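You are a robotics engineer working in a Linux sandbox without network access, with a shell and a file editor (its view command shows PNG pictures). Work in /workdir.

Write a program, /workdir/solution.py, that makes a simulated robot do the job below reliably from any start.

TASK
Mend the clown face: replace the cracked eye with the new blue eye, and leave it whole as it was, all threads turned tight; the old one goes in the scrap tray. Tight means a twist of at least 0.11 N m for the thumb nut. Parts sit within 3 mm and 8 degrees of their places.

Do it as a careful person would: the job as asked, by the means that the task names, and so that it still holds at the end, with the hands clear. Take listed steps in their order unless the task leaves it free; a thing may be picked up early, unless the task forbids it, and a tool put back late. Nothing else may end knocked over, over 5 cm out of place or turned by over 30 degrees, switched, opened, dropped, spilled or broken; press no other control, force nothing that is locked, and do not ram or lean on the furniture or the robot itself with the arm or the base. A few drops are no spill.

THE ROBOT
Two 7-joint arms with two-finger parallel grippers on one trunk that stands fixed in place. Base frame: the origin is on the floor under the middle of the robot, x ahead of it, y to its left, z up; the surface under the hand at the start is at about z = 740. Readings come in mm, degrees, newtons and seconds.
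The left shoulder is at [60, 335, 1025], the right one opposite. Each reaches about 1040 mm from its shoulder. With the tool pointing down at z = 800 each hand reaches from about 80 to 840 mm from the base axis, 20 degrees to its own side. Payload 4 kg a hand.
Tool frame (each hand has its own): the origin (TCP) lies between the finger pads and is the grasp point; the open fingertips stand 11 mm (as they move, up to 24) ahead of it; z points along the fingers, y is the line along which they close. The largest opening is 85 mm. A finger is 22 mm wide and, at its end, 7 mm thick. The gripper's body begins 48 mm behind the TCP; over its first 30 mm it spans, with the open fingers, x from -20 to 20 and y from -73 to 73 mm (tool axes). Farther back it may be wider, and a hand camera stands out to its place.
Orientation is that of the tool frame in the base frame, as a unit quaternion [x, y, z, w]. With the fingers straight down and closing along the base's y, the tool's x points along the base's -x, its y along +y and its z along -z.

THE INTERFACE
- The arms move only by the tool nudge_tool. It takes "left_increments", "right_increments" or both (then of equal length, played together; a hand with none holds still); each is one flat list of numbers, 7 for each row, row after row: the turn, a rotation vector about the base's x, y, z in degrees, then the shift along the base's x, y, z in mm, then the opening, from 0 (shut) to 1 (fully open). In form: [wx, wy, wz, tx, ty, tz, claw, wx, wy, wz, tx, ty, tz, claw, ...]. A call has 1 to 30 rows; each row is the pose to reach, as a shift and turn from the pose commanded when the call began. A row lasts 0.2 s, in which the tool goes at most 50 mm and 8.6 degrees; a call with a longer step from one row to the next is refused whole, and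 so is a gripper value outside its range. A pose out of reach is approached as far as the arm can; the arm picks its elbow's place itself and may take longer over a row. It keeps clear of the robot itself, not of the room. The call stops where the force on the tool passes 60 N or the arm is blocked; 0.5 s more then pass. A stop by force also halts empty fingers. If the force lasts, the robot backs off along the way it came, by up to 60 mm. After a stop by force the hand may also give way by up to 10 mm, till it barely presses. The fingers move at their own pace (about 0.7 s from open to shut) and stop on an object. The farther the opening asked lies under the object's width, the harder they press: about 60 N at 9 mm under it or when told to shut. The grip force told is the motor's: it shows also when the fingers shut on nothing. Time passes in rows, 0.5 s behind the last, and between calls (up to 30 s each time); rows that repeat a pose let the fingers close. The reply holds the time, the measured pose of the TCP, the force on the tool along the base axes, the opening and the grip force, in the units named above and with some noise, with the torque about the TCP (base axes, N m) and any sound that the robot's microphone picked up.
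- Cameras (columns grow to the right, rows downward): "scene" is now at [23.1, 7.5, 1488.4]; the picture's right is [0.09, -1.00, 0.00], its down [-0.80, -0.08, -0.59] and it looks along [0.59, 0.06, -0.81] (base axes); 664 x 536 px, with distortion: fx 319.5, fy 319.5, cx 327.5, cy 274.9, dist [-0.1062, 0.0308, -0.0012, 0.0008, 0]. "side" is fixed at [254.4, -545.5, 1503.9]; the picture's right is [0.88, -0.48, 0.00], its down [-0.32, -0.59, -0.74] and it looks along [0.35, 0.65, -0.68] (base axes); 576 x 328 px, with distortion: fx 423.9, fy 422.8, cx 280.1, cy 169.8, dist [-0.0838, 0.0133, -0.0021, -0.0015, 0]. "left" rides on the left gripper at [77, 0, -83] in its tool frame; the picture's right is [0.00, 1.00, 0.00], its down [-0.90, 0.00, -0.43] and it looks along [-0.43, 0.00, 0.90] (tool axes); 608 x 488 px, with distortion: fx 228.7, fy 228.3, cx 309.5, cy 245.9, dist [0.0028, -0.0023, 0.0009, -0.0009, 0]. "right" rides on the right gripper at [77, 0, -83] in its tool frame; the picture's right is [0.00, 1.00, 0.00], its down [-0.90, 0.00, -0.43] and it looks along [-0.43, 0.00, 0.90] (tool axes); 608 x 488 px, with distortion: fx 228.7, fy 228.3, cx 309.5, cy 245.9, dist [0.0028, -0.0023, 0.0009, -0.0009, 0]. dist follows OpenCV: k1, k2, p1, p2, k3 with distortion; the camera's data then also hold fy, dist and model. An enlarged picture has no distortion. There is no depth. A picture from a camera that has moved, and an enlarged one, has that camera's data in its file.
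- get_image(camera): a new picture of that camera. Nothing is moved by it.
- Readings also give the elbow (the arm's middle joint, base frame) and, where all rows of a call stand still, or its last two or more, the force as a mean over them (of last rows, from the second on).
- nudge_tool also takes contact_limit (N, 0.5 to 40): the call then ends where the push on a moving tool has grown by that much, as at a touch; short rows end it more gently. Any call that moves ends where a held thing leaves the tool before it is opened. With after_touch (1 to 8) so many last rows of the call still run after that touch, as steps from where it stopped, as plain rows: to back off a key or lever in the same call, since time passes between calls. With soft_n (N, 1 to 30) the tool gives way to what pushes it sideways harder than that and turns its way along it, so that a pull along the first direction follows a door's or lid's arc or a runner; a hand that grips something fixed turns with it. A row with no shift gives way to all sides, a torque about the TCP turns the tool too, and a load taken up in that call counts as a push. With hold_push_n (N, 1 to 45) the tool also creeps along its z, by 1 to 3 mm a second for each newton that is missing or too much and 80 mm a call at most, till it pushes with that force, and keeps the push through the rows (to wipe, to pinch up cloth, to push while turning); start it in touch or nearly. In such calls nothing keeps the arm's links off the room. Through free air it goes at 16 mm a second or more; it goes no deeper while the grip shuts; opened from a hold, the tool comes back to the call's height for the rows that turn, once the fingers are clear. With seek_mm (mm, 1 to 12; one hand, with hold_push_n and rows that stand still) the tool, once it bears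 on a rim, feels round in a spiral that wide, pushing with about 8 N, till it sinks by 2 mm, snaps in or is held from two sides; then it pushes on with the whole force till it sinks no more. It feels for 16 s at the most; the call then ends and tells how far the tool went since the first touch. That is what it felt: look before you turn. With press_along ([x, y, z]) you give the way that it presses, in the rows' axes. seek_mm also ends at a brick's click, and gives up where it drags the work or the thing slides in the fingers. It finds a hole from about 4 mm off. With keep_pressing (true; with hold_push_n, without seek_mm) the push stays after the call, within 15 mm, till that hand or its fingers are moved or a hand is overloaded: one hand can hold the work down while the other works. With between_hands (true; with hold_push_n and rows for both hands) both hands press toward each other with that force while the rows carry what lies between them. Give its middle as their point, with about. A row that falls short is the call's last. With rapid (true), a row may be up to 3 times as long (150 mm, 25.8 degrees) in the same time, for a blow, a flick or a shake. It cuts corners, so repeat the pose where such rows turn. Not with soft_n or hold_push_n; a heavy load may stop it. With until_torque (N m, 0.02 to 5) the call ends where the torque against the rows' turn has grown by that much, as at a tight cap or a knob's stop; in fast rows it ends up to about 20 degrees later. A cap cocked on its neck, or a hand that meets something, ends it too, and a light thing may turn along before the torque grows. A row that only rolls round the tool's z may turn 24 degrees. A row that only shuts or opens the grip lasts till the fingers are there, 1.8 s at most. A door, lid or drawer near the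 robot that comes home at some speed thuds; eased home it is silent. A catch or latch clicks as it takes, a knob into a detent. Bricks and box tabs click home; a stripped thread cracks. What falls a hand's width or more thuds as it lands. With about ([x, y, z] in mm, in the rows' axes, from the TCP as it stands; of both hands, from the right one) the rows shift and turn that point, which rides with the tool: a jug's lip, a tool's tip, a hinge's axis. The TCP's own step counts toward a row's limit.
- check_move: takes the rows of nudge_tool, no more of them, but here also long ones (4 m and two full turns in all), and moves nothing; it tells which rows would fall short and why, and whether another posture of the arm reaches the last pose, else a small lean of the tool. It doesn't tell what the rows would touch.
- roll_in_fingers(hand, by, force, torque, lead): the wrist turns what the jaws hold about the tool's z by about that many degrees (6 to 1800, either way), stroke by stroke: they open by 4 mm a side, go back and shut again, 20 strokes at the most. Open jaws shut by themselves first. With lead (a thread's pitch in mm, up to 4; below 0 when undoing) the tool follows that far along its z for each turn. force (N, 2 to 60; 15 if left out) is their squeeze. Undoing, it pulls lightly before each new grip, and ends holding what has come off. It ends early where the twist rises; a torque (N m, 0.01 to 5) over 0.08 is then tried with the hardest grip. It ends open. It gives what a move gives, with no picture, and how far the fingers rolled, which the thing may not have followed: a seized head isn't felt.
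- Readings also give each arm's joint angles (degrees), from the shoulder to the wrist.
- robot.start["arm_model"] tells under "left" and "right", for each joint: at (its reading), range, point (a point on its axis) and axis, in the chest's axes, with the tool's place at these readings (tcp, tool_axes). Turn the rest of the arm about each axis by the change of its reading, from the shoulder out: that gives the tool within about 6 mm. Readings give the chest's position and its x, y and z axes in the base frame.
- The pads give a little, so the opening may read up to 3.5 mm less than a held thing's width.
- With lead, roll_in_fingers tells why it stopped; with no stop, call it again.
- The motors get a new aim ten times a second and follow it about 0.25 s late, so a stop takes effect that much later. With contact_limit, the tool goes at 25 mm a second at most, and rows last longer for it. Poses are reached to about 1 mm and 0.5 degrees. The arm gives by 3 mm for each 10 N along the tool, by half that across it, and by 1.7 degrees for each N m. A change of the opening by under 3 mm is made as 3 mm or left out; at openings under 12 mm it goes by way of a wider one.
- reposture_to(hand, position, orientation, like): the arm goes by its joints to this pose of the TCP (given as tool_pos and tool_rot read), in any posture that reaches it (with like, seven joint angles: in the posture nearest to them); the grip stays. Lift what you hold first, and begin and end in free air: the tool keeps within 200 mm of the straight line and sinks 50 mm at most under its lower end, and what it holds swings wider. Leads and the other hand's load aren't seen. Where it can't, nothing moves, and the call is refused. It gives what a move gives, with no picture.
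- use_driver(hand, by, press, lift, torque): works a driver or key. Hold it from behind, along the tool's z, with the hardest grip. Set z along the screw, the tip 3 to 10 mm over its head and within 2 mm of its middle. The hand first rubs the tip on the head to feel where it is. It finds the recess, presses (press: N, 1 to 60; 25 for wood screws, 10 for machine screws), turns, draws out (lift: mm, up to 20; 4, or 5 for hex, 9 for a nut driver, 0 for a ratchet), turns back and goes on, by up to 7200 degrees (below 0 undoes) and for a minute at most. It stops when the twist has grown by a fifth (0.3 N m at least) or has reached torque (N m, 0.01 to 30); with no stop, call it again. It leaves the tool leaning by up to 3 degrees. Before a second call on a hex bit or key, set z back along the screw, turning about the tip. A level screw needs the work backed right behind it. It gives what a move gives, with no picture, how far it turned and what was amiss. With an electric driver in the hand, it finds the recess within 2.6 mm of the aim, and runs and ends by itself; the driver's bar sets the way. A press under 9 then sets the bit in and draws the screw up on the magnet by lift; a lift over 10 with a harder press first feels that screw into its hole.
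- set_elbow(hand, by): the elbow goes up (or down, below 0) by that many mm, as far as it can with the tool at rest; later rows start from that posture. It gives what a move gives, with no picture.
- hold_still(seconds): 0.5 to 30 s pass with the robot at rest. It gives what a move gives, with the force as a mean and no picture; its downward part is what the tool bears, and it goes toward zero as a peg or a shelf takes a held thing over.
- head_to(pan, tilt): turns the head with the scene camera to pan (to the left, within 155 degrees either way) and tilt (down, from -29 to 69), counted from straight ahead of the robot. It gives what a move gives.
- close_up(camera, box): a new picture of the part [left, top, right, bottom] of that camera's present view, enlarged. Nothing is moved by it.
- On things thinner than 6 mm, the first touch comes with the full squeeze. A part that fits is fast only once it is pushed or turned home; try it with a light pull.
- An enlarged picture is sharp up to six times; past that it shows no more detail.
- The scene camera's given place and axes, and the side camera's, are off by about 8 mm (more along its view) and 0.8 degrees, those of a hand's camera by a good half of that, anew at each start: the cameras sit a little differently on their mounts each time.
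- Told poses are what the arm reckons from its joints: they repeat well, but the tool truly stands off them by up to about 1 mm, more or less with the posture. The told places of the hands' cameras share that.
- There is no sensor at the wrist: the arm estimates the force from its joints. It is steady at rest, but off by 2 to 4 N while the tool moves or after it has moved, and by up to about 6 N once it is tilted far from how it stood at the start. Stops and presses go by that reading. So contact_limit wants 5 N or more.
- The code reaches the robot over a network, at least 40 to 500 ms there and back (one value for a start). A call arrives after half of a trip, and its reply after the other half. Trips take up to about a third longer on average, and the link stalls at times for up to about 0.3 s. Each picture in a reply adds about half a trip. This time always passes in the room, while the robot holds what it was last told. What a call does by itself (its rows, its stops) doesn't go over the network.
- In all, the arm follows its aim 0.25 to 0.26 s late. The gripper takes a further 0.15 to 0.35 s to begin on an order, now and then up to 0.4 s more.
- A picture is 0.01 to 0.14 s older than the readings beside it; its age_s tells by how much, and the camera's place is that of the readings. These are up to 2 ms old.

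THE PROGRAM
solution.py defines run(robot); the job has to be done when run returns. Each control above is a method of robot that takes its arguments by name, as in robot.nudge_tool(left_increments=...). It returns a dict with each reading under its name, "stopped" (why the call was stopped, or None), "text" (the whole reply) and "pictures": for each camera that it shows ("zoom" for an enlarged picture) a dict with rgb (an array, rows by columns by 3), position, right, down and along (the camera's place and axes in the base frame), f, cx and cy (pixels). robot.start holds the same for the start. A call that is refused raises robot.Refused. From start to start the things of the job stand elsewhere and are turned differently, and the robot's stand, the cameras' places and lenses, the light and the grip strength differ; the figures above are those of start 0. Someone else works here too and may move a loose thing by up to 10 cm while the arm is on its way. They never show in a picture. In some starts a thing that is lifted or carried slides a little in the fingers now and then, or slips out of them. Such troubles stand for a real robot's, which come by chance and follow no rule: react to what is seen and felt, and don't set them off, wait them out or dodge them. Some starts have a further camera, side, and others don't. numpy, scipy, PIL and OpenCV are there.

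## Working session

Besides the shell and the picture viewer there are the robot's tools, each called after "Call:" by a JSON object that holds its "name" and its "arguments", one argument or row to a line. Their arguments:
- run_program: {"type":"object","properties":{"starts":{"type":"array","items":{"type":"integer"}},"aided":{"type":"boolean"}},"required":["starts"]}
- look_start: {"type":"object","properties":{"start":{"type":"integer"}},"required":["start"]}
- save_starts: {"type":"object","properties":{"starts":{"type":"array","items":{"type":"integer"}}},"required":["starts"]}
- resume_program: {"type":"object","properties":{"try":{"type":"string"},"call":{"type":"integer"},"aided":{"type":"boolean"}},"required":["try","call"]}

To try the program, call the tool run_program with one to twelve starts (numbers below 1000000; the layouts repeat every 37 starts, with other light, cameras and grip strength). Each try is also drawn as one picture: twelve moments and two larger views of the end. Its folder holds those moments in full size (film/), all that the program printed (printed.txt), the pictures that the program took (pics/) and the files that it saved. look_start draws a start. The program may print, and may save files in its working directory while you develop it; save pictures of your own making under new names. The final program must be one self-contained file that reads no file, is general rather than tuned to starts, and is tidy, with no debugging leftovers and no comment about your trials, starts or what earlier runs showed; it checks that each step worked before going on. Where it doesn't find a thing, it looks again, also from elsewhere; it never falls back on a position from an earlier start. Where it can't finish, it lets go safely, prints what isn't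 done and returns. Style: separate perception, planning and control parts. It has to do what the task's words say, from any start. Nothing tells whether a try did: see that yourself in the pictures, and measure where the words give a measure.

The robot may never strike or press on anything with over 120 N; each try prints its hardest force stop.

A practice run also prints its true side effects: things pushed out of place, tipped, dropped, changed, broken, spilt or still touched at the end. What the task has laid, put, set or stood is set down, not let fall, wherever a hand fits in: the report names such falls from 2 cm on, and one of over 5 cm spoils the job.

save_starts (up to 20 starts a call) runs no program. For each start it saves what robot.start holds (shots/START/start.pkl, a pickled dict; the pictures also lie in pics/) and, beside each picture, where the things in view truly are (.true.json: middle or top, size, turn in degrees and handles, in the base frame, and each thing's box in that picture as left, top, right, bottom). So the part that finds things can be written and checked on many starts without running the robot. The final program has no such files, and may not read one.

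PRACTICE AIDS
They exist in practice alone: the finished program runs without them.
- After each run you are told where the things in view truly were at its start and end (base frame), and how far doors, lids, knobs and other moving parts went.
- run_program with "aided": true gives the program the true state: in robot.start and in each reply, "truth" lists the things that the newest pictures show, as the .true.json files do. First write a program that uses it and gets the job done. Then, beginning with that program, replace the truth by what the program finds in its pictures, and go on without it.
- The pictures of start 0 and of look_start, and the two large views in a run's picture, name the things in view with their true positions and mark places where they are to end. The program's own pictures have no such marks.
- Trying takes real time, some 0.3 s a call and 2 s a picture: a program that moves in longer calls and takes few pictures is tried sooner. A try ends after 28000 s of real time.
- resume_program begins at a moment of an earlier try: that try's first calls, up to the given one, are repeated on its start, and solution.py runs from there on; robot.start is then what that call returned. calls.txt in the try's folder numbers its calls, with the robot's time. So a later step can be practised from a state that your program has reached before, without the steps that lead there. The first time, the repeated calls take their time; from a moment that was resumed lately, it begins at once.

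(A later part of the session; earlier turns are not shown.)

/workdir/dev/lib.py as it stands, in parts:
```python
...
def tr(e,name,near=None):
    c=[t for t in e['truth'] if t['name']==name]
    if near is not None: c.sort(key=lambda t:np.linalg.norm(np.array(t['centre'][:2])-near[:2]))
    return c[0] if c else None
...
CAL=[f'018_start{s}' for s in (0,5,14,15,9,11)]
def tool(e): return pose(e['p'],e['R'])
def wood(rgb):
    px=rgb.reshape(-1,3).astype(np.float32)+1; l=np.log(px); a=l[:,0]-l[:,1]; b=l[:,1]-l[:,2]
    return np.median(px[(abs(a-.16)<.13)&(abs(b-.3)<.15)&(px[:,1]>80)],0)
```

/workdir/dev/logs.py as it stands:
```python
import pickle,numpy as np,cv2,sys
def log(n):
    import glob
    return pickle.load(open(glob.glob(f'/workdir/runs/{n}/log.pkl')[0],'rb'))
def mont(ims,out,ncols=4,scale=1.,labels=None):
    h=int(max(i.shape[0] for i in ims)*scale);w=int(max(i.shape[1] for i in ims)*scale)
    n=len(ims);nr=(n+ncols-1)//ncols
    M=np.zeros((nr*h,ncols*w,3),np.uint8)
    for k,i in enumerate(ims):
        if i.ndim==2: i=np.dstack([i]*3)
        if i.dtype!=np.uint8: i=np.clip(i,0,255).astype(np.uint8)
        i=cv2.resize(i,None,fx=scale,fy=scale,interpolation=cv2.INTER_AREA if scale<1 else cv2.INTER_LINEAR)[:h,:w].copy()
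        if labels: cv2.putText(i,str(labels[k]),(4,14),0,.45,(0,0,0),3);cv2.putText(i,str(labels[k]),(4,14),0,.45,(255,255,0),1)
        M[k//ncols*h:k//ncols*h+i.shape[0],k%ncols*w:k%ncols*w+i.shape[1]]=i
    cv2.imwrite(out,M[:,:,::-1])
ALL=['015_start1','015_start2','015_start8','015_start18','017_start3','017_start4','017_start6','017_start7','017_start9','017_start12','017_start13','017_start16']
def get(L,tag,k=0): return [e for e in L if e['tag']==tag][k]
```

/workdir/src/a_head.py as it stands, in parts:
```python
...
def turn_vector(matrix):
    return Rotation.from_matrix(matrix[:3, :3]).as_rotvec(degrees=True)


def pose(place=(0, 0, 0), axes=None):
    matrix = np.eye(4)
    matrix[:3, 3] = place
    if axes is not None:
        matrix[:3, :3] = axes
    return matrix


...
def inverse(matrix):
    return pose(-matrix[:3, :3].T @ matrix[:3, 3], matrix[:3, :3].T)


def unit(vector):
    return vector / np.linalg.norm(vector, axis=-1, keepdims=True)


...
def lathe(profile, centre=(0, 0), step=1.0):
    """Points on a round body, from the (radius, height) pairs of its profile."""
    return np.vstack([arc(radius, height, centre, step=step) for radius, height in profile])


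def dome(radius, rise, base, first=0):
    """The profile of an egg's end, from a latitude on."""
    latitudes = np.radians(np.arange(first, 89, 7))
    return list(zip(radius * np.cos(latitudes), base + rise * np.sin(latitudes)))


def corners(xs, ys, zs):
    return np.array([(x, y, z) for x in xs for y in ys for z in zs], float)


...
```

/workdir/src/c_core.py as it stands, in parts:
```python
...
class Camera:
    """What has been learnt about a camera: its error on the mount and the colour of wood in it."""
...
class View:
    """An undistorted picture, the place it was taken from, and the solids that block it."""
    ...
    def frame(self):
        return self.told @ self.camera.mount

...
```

View /workdir/m0.png

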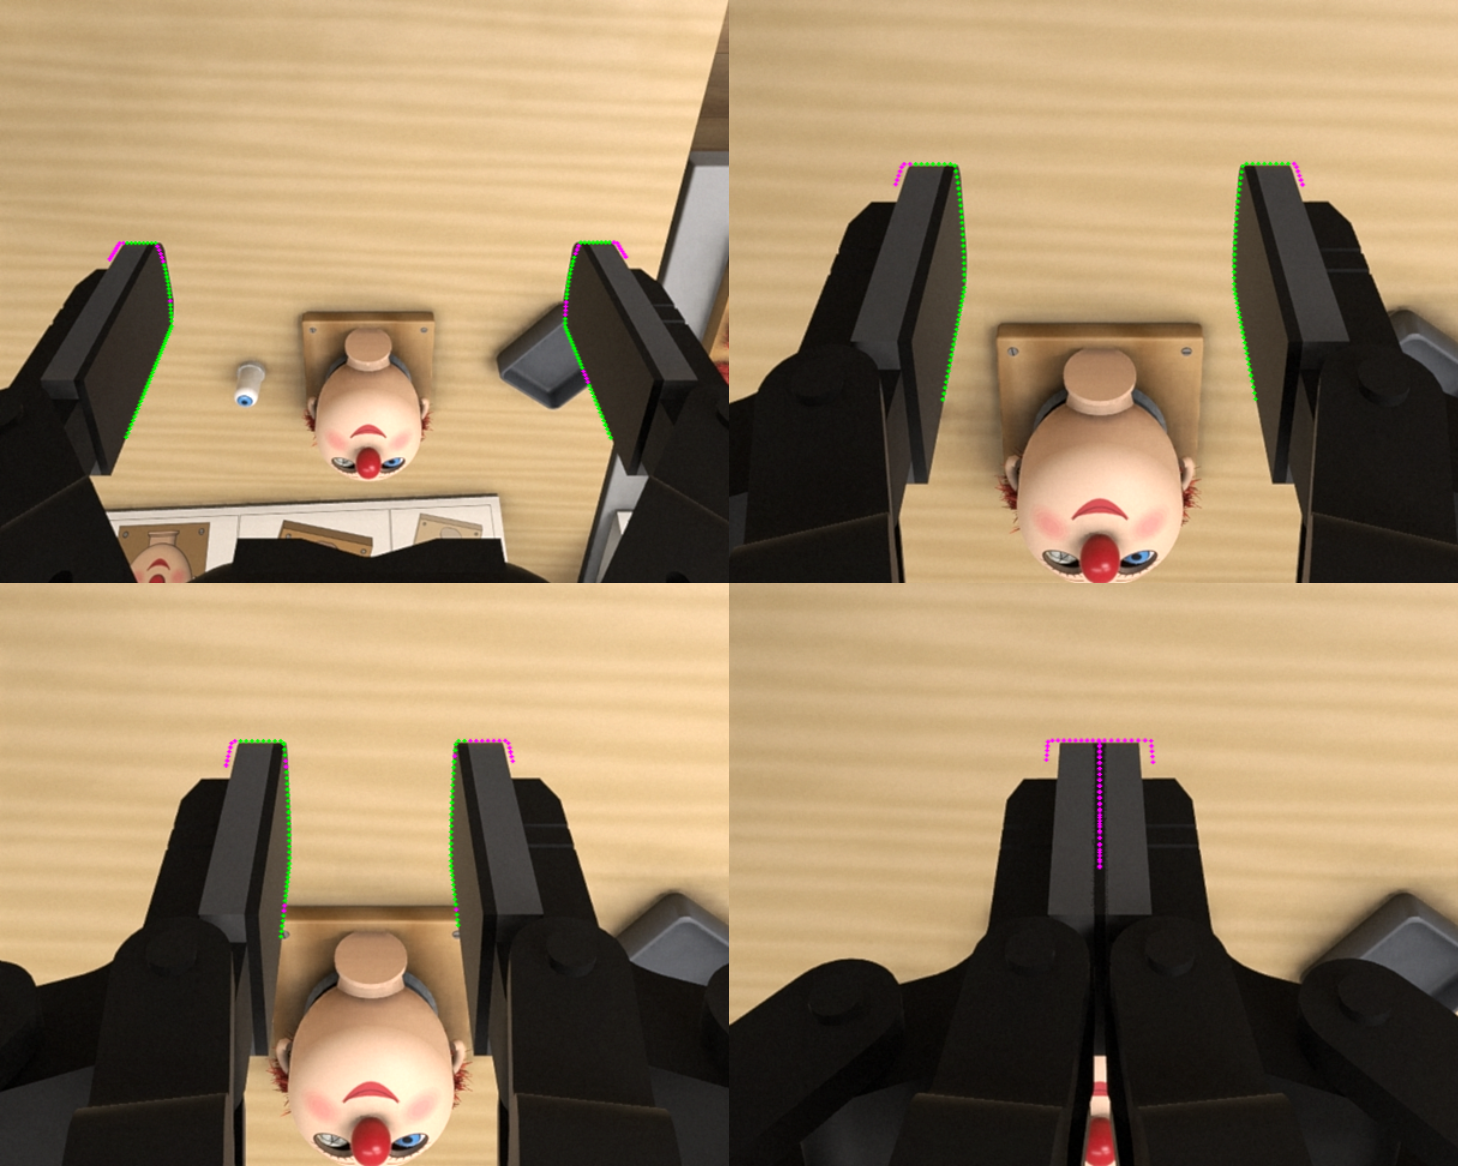

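```bash
cd /workdir; cat > /tmp/pads.py <<'EOF'
def tipz(o): return 11+57.15*(np.sqrt(1-(o/2/57.15-.096)**2)-.7604)
def pads(o,t=5.7,s=2.3,w=11,dz=0,do=0,pw=2):
    tip=tipz(o)+dz; xs=w*np.sin(np.radians(np.linspace(-90,90,15))); out=[]
    for sg in(1,-1):
        ys=sg*(o/2+do+np.array([0,t]))
        P=np.vstack([[(x,y,tip-s*abs(x/w)**pw) for x in xs for y in ys],corners((-w,w),ys,[tip-37.5])])
        B=[corners((-8,8),sg*(o/2+np.array([6,30])),(tip-4,tip-60)),corners((-14,14),sg*(o/2+np.array([-2,30])),(tip-33,tip-70))]
        out.append(Outline(P,'dark',solid=True,behind=B))
    return out
NOSE=[Outline(lathe(dome(9.3,10.3,0,-70)),'red',solid=True)]
EOF
cat > /tmp/a.py <<'EOF'
exec(open('/workdir/dev/lib.py').read());exec(open('/tmp/pads.py').read())
for n in CAL[:4]:
    L=log(n); cam=Camera(); cam.wood=wood(L[8]['pic']['rgb']); F=[e for e in L if e['tag']=='fingers']
    A=[(View(e['pic'],cam),pads(e['o']),tool(e)) for e in F]
    f=fit(NOSE,np.eye(4),[],(0,)*6,reach=12,mount_slack=(5,5,8,.01,.01,.5),anchors=A[:1]); cam.mount=f.mount
    H=np.array(tr(L[8],'face plate')['centre']); C=[e for e in L if e['tag']=='calib']; V=[View(e['pic'],cam) for e in C]
    f=fit(NOSE,pose([H[0]-8,H[1],834]),V,(20,20,20,0,0,0),reach=5,mount_slack=(3,3,4,.5,.5,.5)); cam.mount=f.mount
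    print(n,f.place[:3,3]-[H[0],H[1],0])
    for v,e in zip(V,C):
        ax=v.frame[:3,:3]; z=unit(f.place[:3,3]-v.origin); x=unit(np.cross(ax[:,1],z)); ax=np.c_[x,np.cross(z,x),z]
        g=fit(NOSE,f.place,[v],(3,3,10,0,0,0),reach=2,axes=ax); t=inverse(tool(e))@v.told
        print('   ',ax.T@(g.place[:3,3]-f.place[:3,3]),'%.2f'%g.score,e['pic']['age_s'],t[:3,3],turn_vector(t))
EOF
python3 /tmp/a.py
```

```text
018_start0 [ -6.98  -0.96 836.39]
    [-0.05  0.01 -0.37] 1.00 0.02 [ 75.5   -1.35 -83.3 ] [-19.85 -20.08  88.48]
    [ 0.29 -0.19  1.91] 0.63 0.029 [ 76.    -0.11 -82.9 ] [-19.95 -20.05  88.44]
    [-0.02 -0.09  1.44] 0.63 0.027 [ 75.24  -1.32 -83.46] [-19.75 -20.18  88.45]
    [0.16 0.11 1.5 ] 1.00 0.026 [ 76.03  -0.31 -82.5 ] [-20.01 -20.1   88.43]
    [-0.13  0.01 -0.59] 1.00 0.018 [ 75.43  -0.95 -83.65] [-19.85 -20.06  88.47]
    [ 0.15  0.14 -1.31] 1.00 0.041 [ 75.2   -0.67 -84.05] [-19.89 -19.83  88.43]
    [ 0.06 -0.01 -0.99] 1.00 0.05 [ 75.64  -0.95 -83.34] [-19.93 -20.14  88.35]
    [-0.09 -0.16 -0.65] 1.00 0.025 [ 76.72  -1.22 -83.01] [-19.72 -20.12  88.62]
    [-0.2  -0.07 -0.56] 1.00 0.032 [ 75.77   0.19 -83.48] [-20.   -20.17  88.4 ]
    [ 0.16  0.08 -0.89] 1.00 0.041 [ 75.69   1.77 -83.61] [-20.01 -20.11  88.47]
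    [-0.07 -0.03 -1.26] 1.00 0.036 [ 77.08   1.39 -83.6 ] [-20.07 -19.97  88.38]
018_start5 [ -8.78   0.67 835.83]
    [ 0.01 -0.02 -0.69] 1.00 0.105 [ 77.5   0.2 -82.7] [-20.12 -19.97  88.43]
    [-0.3   0.21 -1.44] 0.51 0.08 [ 77.7    0.68 -82.5 ] [-20.17 -19.88  88.31]
    [0.48 0.01 0.31] 0.53 0.104 [ 77.53   1.04 -83.95] [-19.98 -20.05  88.4 ]
    [0.03 0.19 1.  ] 1.00 0.079 [ 78.24   0.88 -83.09] [-20.35 -20.04  88.28]
    [ 0.   -0.21 -0.54] 1.00 0.104 [ 77.37   1.07 -83.31] [-19.93 -19.94  88.38]
    [-0.19 -0.31 -1.55] 1.00 0.083 [ 77.8    1.37 -83.47] [-19.85 -19.83  88.42]
    [-0.01  0.   -1.22] 1.00 0.094 [ 77.96   0.99 -83.41] [-20.03 -19.97  88.31]
    [ 0.07  0.04 -0.91] 1.00 0.089 [ 77.42   1.23 -83.61] [-20.09 -19.85  88.42]
    [ 0.03  0.03 -0.94] 1.00 0.082 [ 78.13  -0.02 -83.64] [-19.93 -19.85  88.33]
    [-0.08 -0.06 -0.46] 1.00 0.088 [ 77.84  -1.08 -83.38] [-20.02 -19.89  88.38]
    [ 0.06 -0.05 -0.95] 1.00 0.086 [ 76.81  -1.62 -83.46] [-19.94 -19.93  88.27]
018_start14 [ -7.81  -0.18 834.  ]
    [ 0.02  0.02 -0.97] 1.00 0.025 [ 76.93   0.28 -82.29] [-20.03 -20.14  88.32]
    [ 0.05 -0.22  2.21] 0.56 0.041 [ 76.93   0.41 -82.8 ] [-20.1 -20.1  88.3]
    [-0.2  -0.19  2.45] 0.55 0.022 [ 77.93   0.27 -82.59] [-19.87 -20.33  88.38]
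    [-0.13  0.15  1.63] 1.00 0.042 [ 77.07   0.23 -82.75] [-19.96 -20.14  88.43]
    [ 0.03 -0.11 -0.47] 1.00 0.028 [ 77.1   -0.17 -83.1 ] [-19.86 -20.08  88.43]
    [-0.02  0.16 -1.35] 1.00 0.046 [ 76.83  -0.27 -83.55] [-19.78 -19.97  88.44]
    [-0.03  0.   -0.83] 1.00 0.042 [ 76.99  -0.03 -82.86] [-19.95 -20.09  88.4 ]
    [ 0.08  0.03 -0.45] 1.00 0.02 [ 76.78   0.31 -82.89] [-19.95 -20.02  88.36]
    [ 0.32 -0.09 -0.77] 1.00 0.033 [ 77.07   0.64 -82.64] [-19.92 -20.05  88.56]
    [-0.01  0.   -1.41] 1.00 0.035 [ 76.77  -0.05 -82.57] [-19.97 -19.92  88.38]
    [-0.08 -0.14 -1.53] 0.99 0.037 [ 76.65  -0.14 -82.74] [-19.94 -19.91  88.37]
018_start15 [ -9.34   0.98 832.08]
    [ 0.   -0.   -2.49] 1.00 0.038 [ 77.     0.4  -82.84] [-20.08 -20.01  88.36]
    [ 0.11 -0.01  1.27] 0.61 0.037 [ 76.73   0.88 -83.  ] [-20.04 -19.99  88.29]
    [-0.43 -0.29 -0.14] 0.68 0.037 [ 77.17  -0.27 -82.95] [-19.92 -20.02  88.36]
    [ 0.84 -0.    1.27] 1.00 0.036 [ 76.63   0.72 -82.8 ] [-20.02 -19.83  88.34]
    [-0.23  0.07 -1.65] 1.00 0.045 [ 77.1   -0.47 -83.4 ] [-19.97 -19.96  88.43]
    [ 0.16 -0.15 -2.76] 1.00 0.036 [ 76.7    0.14 -82.4 ] [-19.97 -19.88  88.43]
    [-0.12 -0.11 -1.86] 1.00 0.024 [ 77.23   0.43 -82.71] [-19.98 -20.01  88.45]
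    [-0.11  0.21 -1.21] 1.00 0.031 [ 76.91  -0.25 -82.75] [-19.93 -19.99  88.35]
    [ 0.05 -0.39 -2.08] 1.00 0.046 [ 77.44   0.11 -83.06] [-19.98 -19.99  88.41]
    [ 0.06 -0.07 -2.23] 0.97 0.038 [ 76.63   0.2  -82.58] [-19.99 -20.02  88.44]
    [-0.11 -0.2  -2.81] 0.99 0.05 [ 77.02   0.03 -82.86] [-20.01 -20.04  88.46]
```

```bash
cd /workdir && ls -la . src dev && cat src/a_head.py src/b_shapes.py src/c_core.py
```

```text
.:
total 6936
drwxr-xr-x  8 agent agent    4096 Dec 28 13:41 .
drwxr-xr-x 22 root  root     4096 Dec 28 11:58 ..
drwxr-xr-x  2 agent agent    4096 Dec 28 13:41 dev
-rw-r--r--  1 agent agent 1868629 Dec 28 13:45 m0.png
-rw-r--r--  1 agent agent 2320419 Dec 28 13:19 m1.png
-rw-r--r--  1 agent agent 2850003 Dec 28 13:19 m2.png
-rw-r--r--  1 agent agent     418 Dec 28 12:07 mont.py
drwxr-xr-x  2 agent agent    4096 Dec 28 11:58 pics
drwxr-xr-x 34 agent agent    4096 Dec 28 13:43 runs
drwxr-xr-x 22 agent agent    4096 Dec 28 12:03 shots
-rw-r--r--  1 agent agent    5666 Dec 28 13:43 solution.py
drwxr-xr-x  2 agent agent    4096 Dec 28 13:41 src
drwxr-xr-x  3 agent agent    4096 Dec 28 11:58 start0
-rw-r--r--  1 agent agent     682 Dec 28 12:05 summ.py

dev:
total 40
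drwxr-xr-x 2 agent agent 4096 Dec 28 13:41 .
drwxr-xr-x 8 agent agent 4096 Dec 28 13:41 ..
-rw-r--r-- 1 agent agent 3649 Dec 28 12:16 base.py
-rw-r--r-- 1 agent agent 8773 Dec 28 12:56 collect.py
-rw-r--r-- 1 agent agent 1594 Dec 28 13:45 lib.py
-rw-r--r-- 1 agent agent 1083 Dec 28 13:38 logs.py
-rw-r--r-- 1 agent agent  645 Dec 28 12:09 vis.py
-rw-r--r-- 1 agent agent 2017 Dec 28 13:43 x.py

src:
total 28
drwxr-xr-x 2 agent agent 4096 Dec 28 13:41 .
drwxr-xr-x 8 agent agent 4096 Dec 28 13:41 ..
-rw-r--r-- 1 agent agent 3124 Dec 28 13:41 a_head.py
-rw-r--r-- 1 agent agent  128 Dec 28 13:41 b_shapes.py
-rw-r--r-- 1 agent agent 9717 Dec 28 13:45 c_core.py
"""Mends the clown face: swaps its cracked eye for the new blue one.

The face plate, the thumb nut and the eye clamp come off and are laid on the table, the cracked
eye goes into the scrap tray, and everything goes back over the new eye. One arm does the work
and sees by its hand camera. Lengths are in mm, angles in degrees, poses are 4 x 4 matrices.

The file has four parts: geometry, perception, planning and control.
"""
from collections import namedtuple

import cv2
import numpy as np
from scipy import ndimage
from scipy.spatial.transform import Rotation


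# ======================================================================================
# Geometry: poses, and the shapes of the parts and of the hand
# ======================================================================================

UP = np.array([0.0, 0.0, 1.0])


def turn(vector):
    """The rotation matrix of a rotation vector in degrees."""
    return Rotation.from_rotvec(vector, degrees=True).as_matrix()


def turn_vector(matrix):
    return Rotation.from_matrix(matrix[:3, :3]).as_rotvec(degrees=True)


def pose(place=(0, 0, 0), axes=None):
    matrix = np.eye(4)
    matrix[:3, 3] = place
    if axes is not None:
        matrix[:3, :3] = axes
    return matrix


def upright(place, heading=0.0):
    return pose(place, turn(UP * heading))


def shifted(matrix, shift):
    return pose(matrix[:3, 3] + shift, matrix[:3, :3])


def carry(matrix, points):
    """Points given in the frame of a pose, in the outer frame."""
    return np.asarray(points, float) @ matrix[:3, :3].T + matrix[:3, 3]


def inverse(matrix):
    return pose(-matrix[:3, :3].T @ matrix[:3, 3], matrix[:3, :3].T)


def unit(vector):
    return vector / np.linalg.norm(vector, axis=-1, keepdims=True)


def bearing(vector):
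    return float(np.degrees(np.arctan2(vector[1], vector[0])))


def angle_between(first, second):
    return float(np.degrees(np.arccos(np.clip(unit(first) @ unit(second), -1, 1))))


def wrapped(angle):
    return (angle + 180) % 360 - 180


def tilt_of(matrix):
    return angle_between(matrix[:3, 2], UP)


def arc(radius, height, centre=(0, 0), first=0, last=360, step=1.0):
    """Points on a level circle, about `step` apart."""
    count = max(8, int(np.radians(abs(last - first)) * radius / step))
    angles = np.radians(np.linspace(first, last, count, endpoint=False))
    return np.c_[centre[0] + radius * np.cos(angles), centre[1] + radius * np.sin(angles),
                 np.full(count, float(height))]


def lathe(profile, centre=(0, 0), step=1.0):
    """Points on a round body, from the (radius, height) pairs of its profile."""
    return np.vstack([arc(radius, height, centre, step=step) for radius, height in profile])


def dome(radius, rise, base, first=0):
    """The profile of an egg's end, from a latitude on."""
    latitudes = np.radians(np.arange(first, 89, 7))
    return list(zip(radius * np.cos(latitudes), base + rise * np.sin(latitudes)))


def corners(xs, ys, zs):
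    return np.array([(x, y, z) for x in xs for y in ys for z in zs], float)


def lowered(points, depth):
    return points - UP * depth


Outline = namedtuple('Outline', 'points material sign solid facing behind',
                     defaults=(1, False, -2.0, ()))
# ======================================================================================
# Perception: pictures, colours and the fitting of outlines
# ======================================================================================

def ramp(values, low, high):
    return np.clip((values - low) / (high - low), 0, 1)


# How much a pixel looks like each material, from its redness, yellowness and brightness,
# all three as logarithms and counted from the table's wood.
MATERIALS = {
    'red': lambda red, yellow, light: ramp(red, 0.35, 0.85),
    'blue': lambda red, yellow, light: ramp(red, -0.25, -0.6),
    'brass': lambda red, yellow, light: ramp(yellow, 0.15, 0.65),
    'grey': lambda red, yellow, light: ramp(red + yellow, -0.05, -0.5),
    'dark': lambda red, yellow, light: ramp(light, -0.4, -1.3),
    'shade': lambda red, yellow, light: -1.5 * light,
}


class Camera:
    """What has been learnt about a camera: its error on the mount and the colour of wood in it."""

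    def __init__(self):
        self.mount = np.eye(4)
        self.wood = None


class View:
    """An undistorted picture, the place it was taken from, and the solids that block it."""

    def __init__(self, picture, camera, blinds=()):
        self.rgb = np.asarray(picture['rgb'], np.float32)
        self.camera = camera
        self.blinds = list(blinds)
        self.focal = float(picture['f'])
        self.centre = np.array([picture['cx'], picture['cy']], float)
        axes = np.array([picture[name] for name in ('right', 'down', 'along')], float).T
        self.told = pose(picture['position'], Rotation.from_matrix(axes).as_matrix())
        self._colours = None
        self._materials = {}

    @property
    def frame(self):
        return self.told @ self.camera.mount

    @property
    def origin(self):
        return self.frame[:3, 3]

    def project(self, points, frame=None):
        """The pixels of points, and how many pixels a millimetre spans at each."""
        local = carry(inverse(self.frame if frame is None else frame), points)
        scale = self.focal / np.maximum(local[..., 2], 5.0)
        return self.centre + local[..., :2] * scale[..., None], scale

    def ray(self, pixels):
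        flat = (np.asarray(pixels, float) - self.centre) / self.focal
        return unit(np.concatenate([flat, np.ones_like(flat[..., :1])], -1) @ self.frame[:3, :3].T)

    def at_height(self, pixels, height):
        ray = self.ray(pixels)
        return self.origin + ray * (height - self.origin[2]) / np.minimum(ray[..., 2:], -0.02)

    def holds(self, pixels, margin=0):
        size = np.array(self.rgb.shape[1::-1])
        return np.all((pixels >= margin) & (pixels <= size - 1 - margin), axis=-1)

    def cover(self, solids, frame=None):
        """The mask of the pixels that some convex solids cover."""
        mask = np.zeros(self.rgb.shape[:2], np.uint8)
        for solid in solids:
            pixels = np.clip(self.project(solid, frame)[0], -4000, 4000)
            cv2.fillConvexPoly(mask, cv2.convexHull(np.round(pixels).astype(np.int32)), 1)
        return mask.astype(bool)

    @property
    def colours(self):
        if self._colours is None:
            levels = np.log(cv2.GaussianBlur(self.rgb, (0, 0), 0.9) / self.camera.wood + 0.03)
            red, green, blue = np.moveaxis(levels, -1, 0)
            self._colours = red - green, green - blue, green
        return self._colours

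    def material(self, name):
        if name not in self._materials:
            self._materials[name] = MATERIALS[name](*self.colours)
        return self._materials[name]


def sample(image, pixels):
    return ndimage.map_coordinates(image, [pixels[..., 1], pixels[..., 0]], order=1, mode='nearest')


def trace(outline, place, view, frame):
    """The points of an outline as a view sees it, in the part's frame, and their outward normals."""
    points = outline.points
    if outline.solid:
        pixels = view.project(carry(place, points), frame)[0]
        points = points[cv2.convexHull(pixels.astype(np.float32), returnPoints=False)[:, 0]]
        ring = np.vstack([points, points[:1]])
        pixels, scale = view.project(carry(place, ring), frame)
        along = np.r_[0, np.cumsum(np.linalg.norm(np.diff(pixels, axis=0), axis=1))] / scale.mean()
        stations = np.arange(0, along[-1] - 0.4, 0.8)
        points = np.column_stack([np.interp(stations, along, axis) for axis in ring.T])
    pixels = view.project(carry(place, points), frame)[0]
    chords = np.roll(pixels, -1, 0) - np.roll(pixels, 1, 0)
    normals = unit(chords[:, ::-1] * [1, -1] + 1e-9)
    return points, normals * np.sign(np.sum(normals * (pixels - pixels.mean(0))))


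Marks = namedtuple('Marks', 'points normals edges found')


def find_edges(shape, place, view, frame, blocked, reach):
    """Looks across each outline of a shape, up to `reach` either way, for the edge it should make."""
    marks = []
    for outline in shape:
        facing = unit(frame[:3, 3] - carry(place, outline.points.mean(0))) @ place[:3, 2]
        if facing < outline.facing:
            continue
        points, normals = trace(outline, place, view, frame)
        pixels, scale = view.project(carry(place, points), frame)
        hidden = blocked
        if outline.behind:
            hidden = hidden | view.cover([carry(place, solid) for solid in outline.behind], frame)
        seen = view.holds(pixels, 2) & (sample(hidden.view(np.uint8), pixels) == 0)
        points, normals, pixels, scale = points[seen], normals[seen], pixels[seen], scale[seen]
        if not len(points):
            continue
        step = max(0.5, 0.08 * scale.mean())
        half = max(3, int(round(0.4 * scale.mean() / step)))
        count = max(3, int(reach * scale.mean() / step)) + half
        offsets = np.arange(-count, count + 1) * step
        profiles = sample(view.material(outline.material),
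                          pixels[:, None] + offsets[:, None] * normals[:, None])
        kernel = np.r_[np.arange(half, 0, -1)[::-1], 0, -np.arange(half, 0, -1)].astype(float)
        kernel *= outline.sign / kernel[:half].sum()
        drops = ndimage.correlate1d(profiles, kernel, axis=1)[:, half:-half]
        offsets = offsets[half:-half]
        nearness = 1 - 0.5 * (offsets[1:-1] / offsets[-1]) ** 2
        best = 1 + np.argmax(drops[:, 1:-1] * nearness, axis=1)
        before, peak, after = (drops[np.arange(len(best)), best + k] for k in (-1, 0, 1))
        fine = np.clip(0.5 * (after - before) / np.maximum(2 * peak - before - after, 1e-6), -1, 1)
        edges = pixels + (offsets[best] + fine * step)[:, None] * normals
        marks.append(Marks(points, normals, edges, peak > 0.13))
    if not marks:
        return Marks(np.zeros((0, 3)), np.zeros((0, 2)), np.zeros((0, 2)), np.zeros(0, bool))
    return Marks(*(np.concatenate(column) for column in zip(*marks)))


Fit = namedtuple('Fit', 'place score mount')


def fit(shape, guess, views, slack, reach=4.0, axes=np.eye(3), blinds=(),
        mount_slack=(0,) * 6, anchors=()):
    """Moves a shape from a guess until its outlines lie on the edges in the views.

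    `slack` tells how far it is expected to shift along and turn about `axes`, and `mount_slack`
    the same for the camera on its mount; what has no slack stays as it is. `anchors` are further
    (view, shape, pose) triples whose pose is known. The score is the share of the visible
    outline that has found its edge.
    """
    slack = np.array([*slack, *mount_slack], float)
    free = np.flatnonzero(slack)
    pivot = carry(guess, shape[0].points.mean(0))
    blocked = [view.cover([*view.blinds, *blinds]) for view in views]
    blocked += [view.cover([]) for view, _, _ in anchors]

    def unpack(values):
        change = np.zeros(12)
        change[free] = values * slack[free]
        spin = turn(axes @ change[3:6])
        place = pose(pivot - spin @ pivot + axes @ change[:3], spin) @ guess
        sights = [(view, shape, place) for view in views] + list(anchors)
        return sights, sights[0][0].camera.mount @ pose(change[6:9], turn(change[9:]))

    def misses(values, marks):
        sights, mount = unpack(values)
        parts = []
        for (view, _, place), mark in zip(sights, marks):
            pixels, scale = view.project(carry(place, mark.points), view.told @ mount)
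            parts.append(np.sum((pixels - mark.edges) * mark.normals, axis=1) / scale)
        return np.concatenate(parts)

    values = np.zeros(len(free))
    for width in [*np.geomspace(reach, 0.8, 2 + int(2 * np.log2(max(reach, 1)))), 0.8]:
        sights, mount = unpack(values)
        marks = [find_edges(outlines, place, view, view.told @ mount, mask, width)
                 for (view, outlines, place), mask in zip(sights, blocked)]
        found = np.concatenate([mark.found for mark in marks])
        if found.sum() < 6:
            return Fit(sights[0][2], 0.0, mount)
        miss = misses(values, marks)
        slopes = np.array([(misses(values + 1e-3 * way, marks) - miss) / 1e-3
                           for way in np.eye(len(free))]).reshape(len(free), len(miss)).T
        for _ in range(3):
            weights = found / (1 + (miss / (0.3 * width)) ** 2) / (0.4 * width) ** 2
            stiffness = slopes.T @ (slopes * weights[:, None]) + np.eye(len(free))
            step = -np.linalg.solve(stiffness, slopes.T @ (weights * miss) + values)
            values, miss = values + step, miss + slopes @ step
    sights, mount = unpack(values)
    tolerance = max(0.45, 0.9 / min(view.project(place[:3, 3])[1] for view, _, place in sights))
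    hits = np.sum(found & (np.abs(miss) < tolerance))
    return Fit(sights[0][2], float(hits / max(len(miss), 30)), mount)
```

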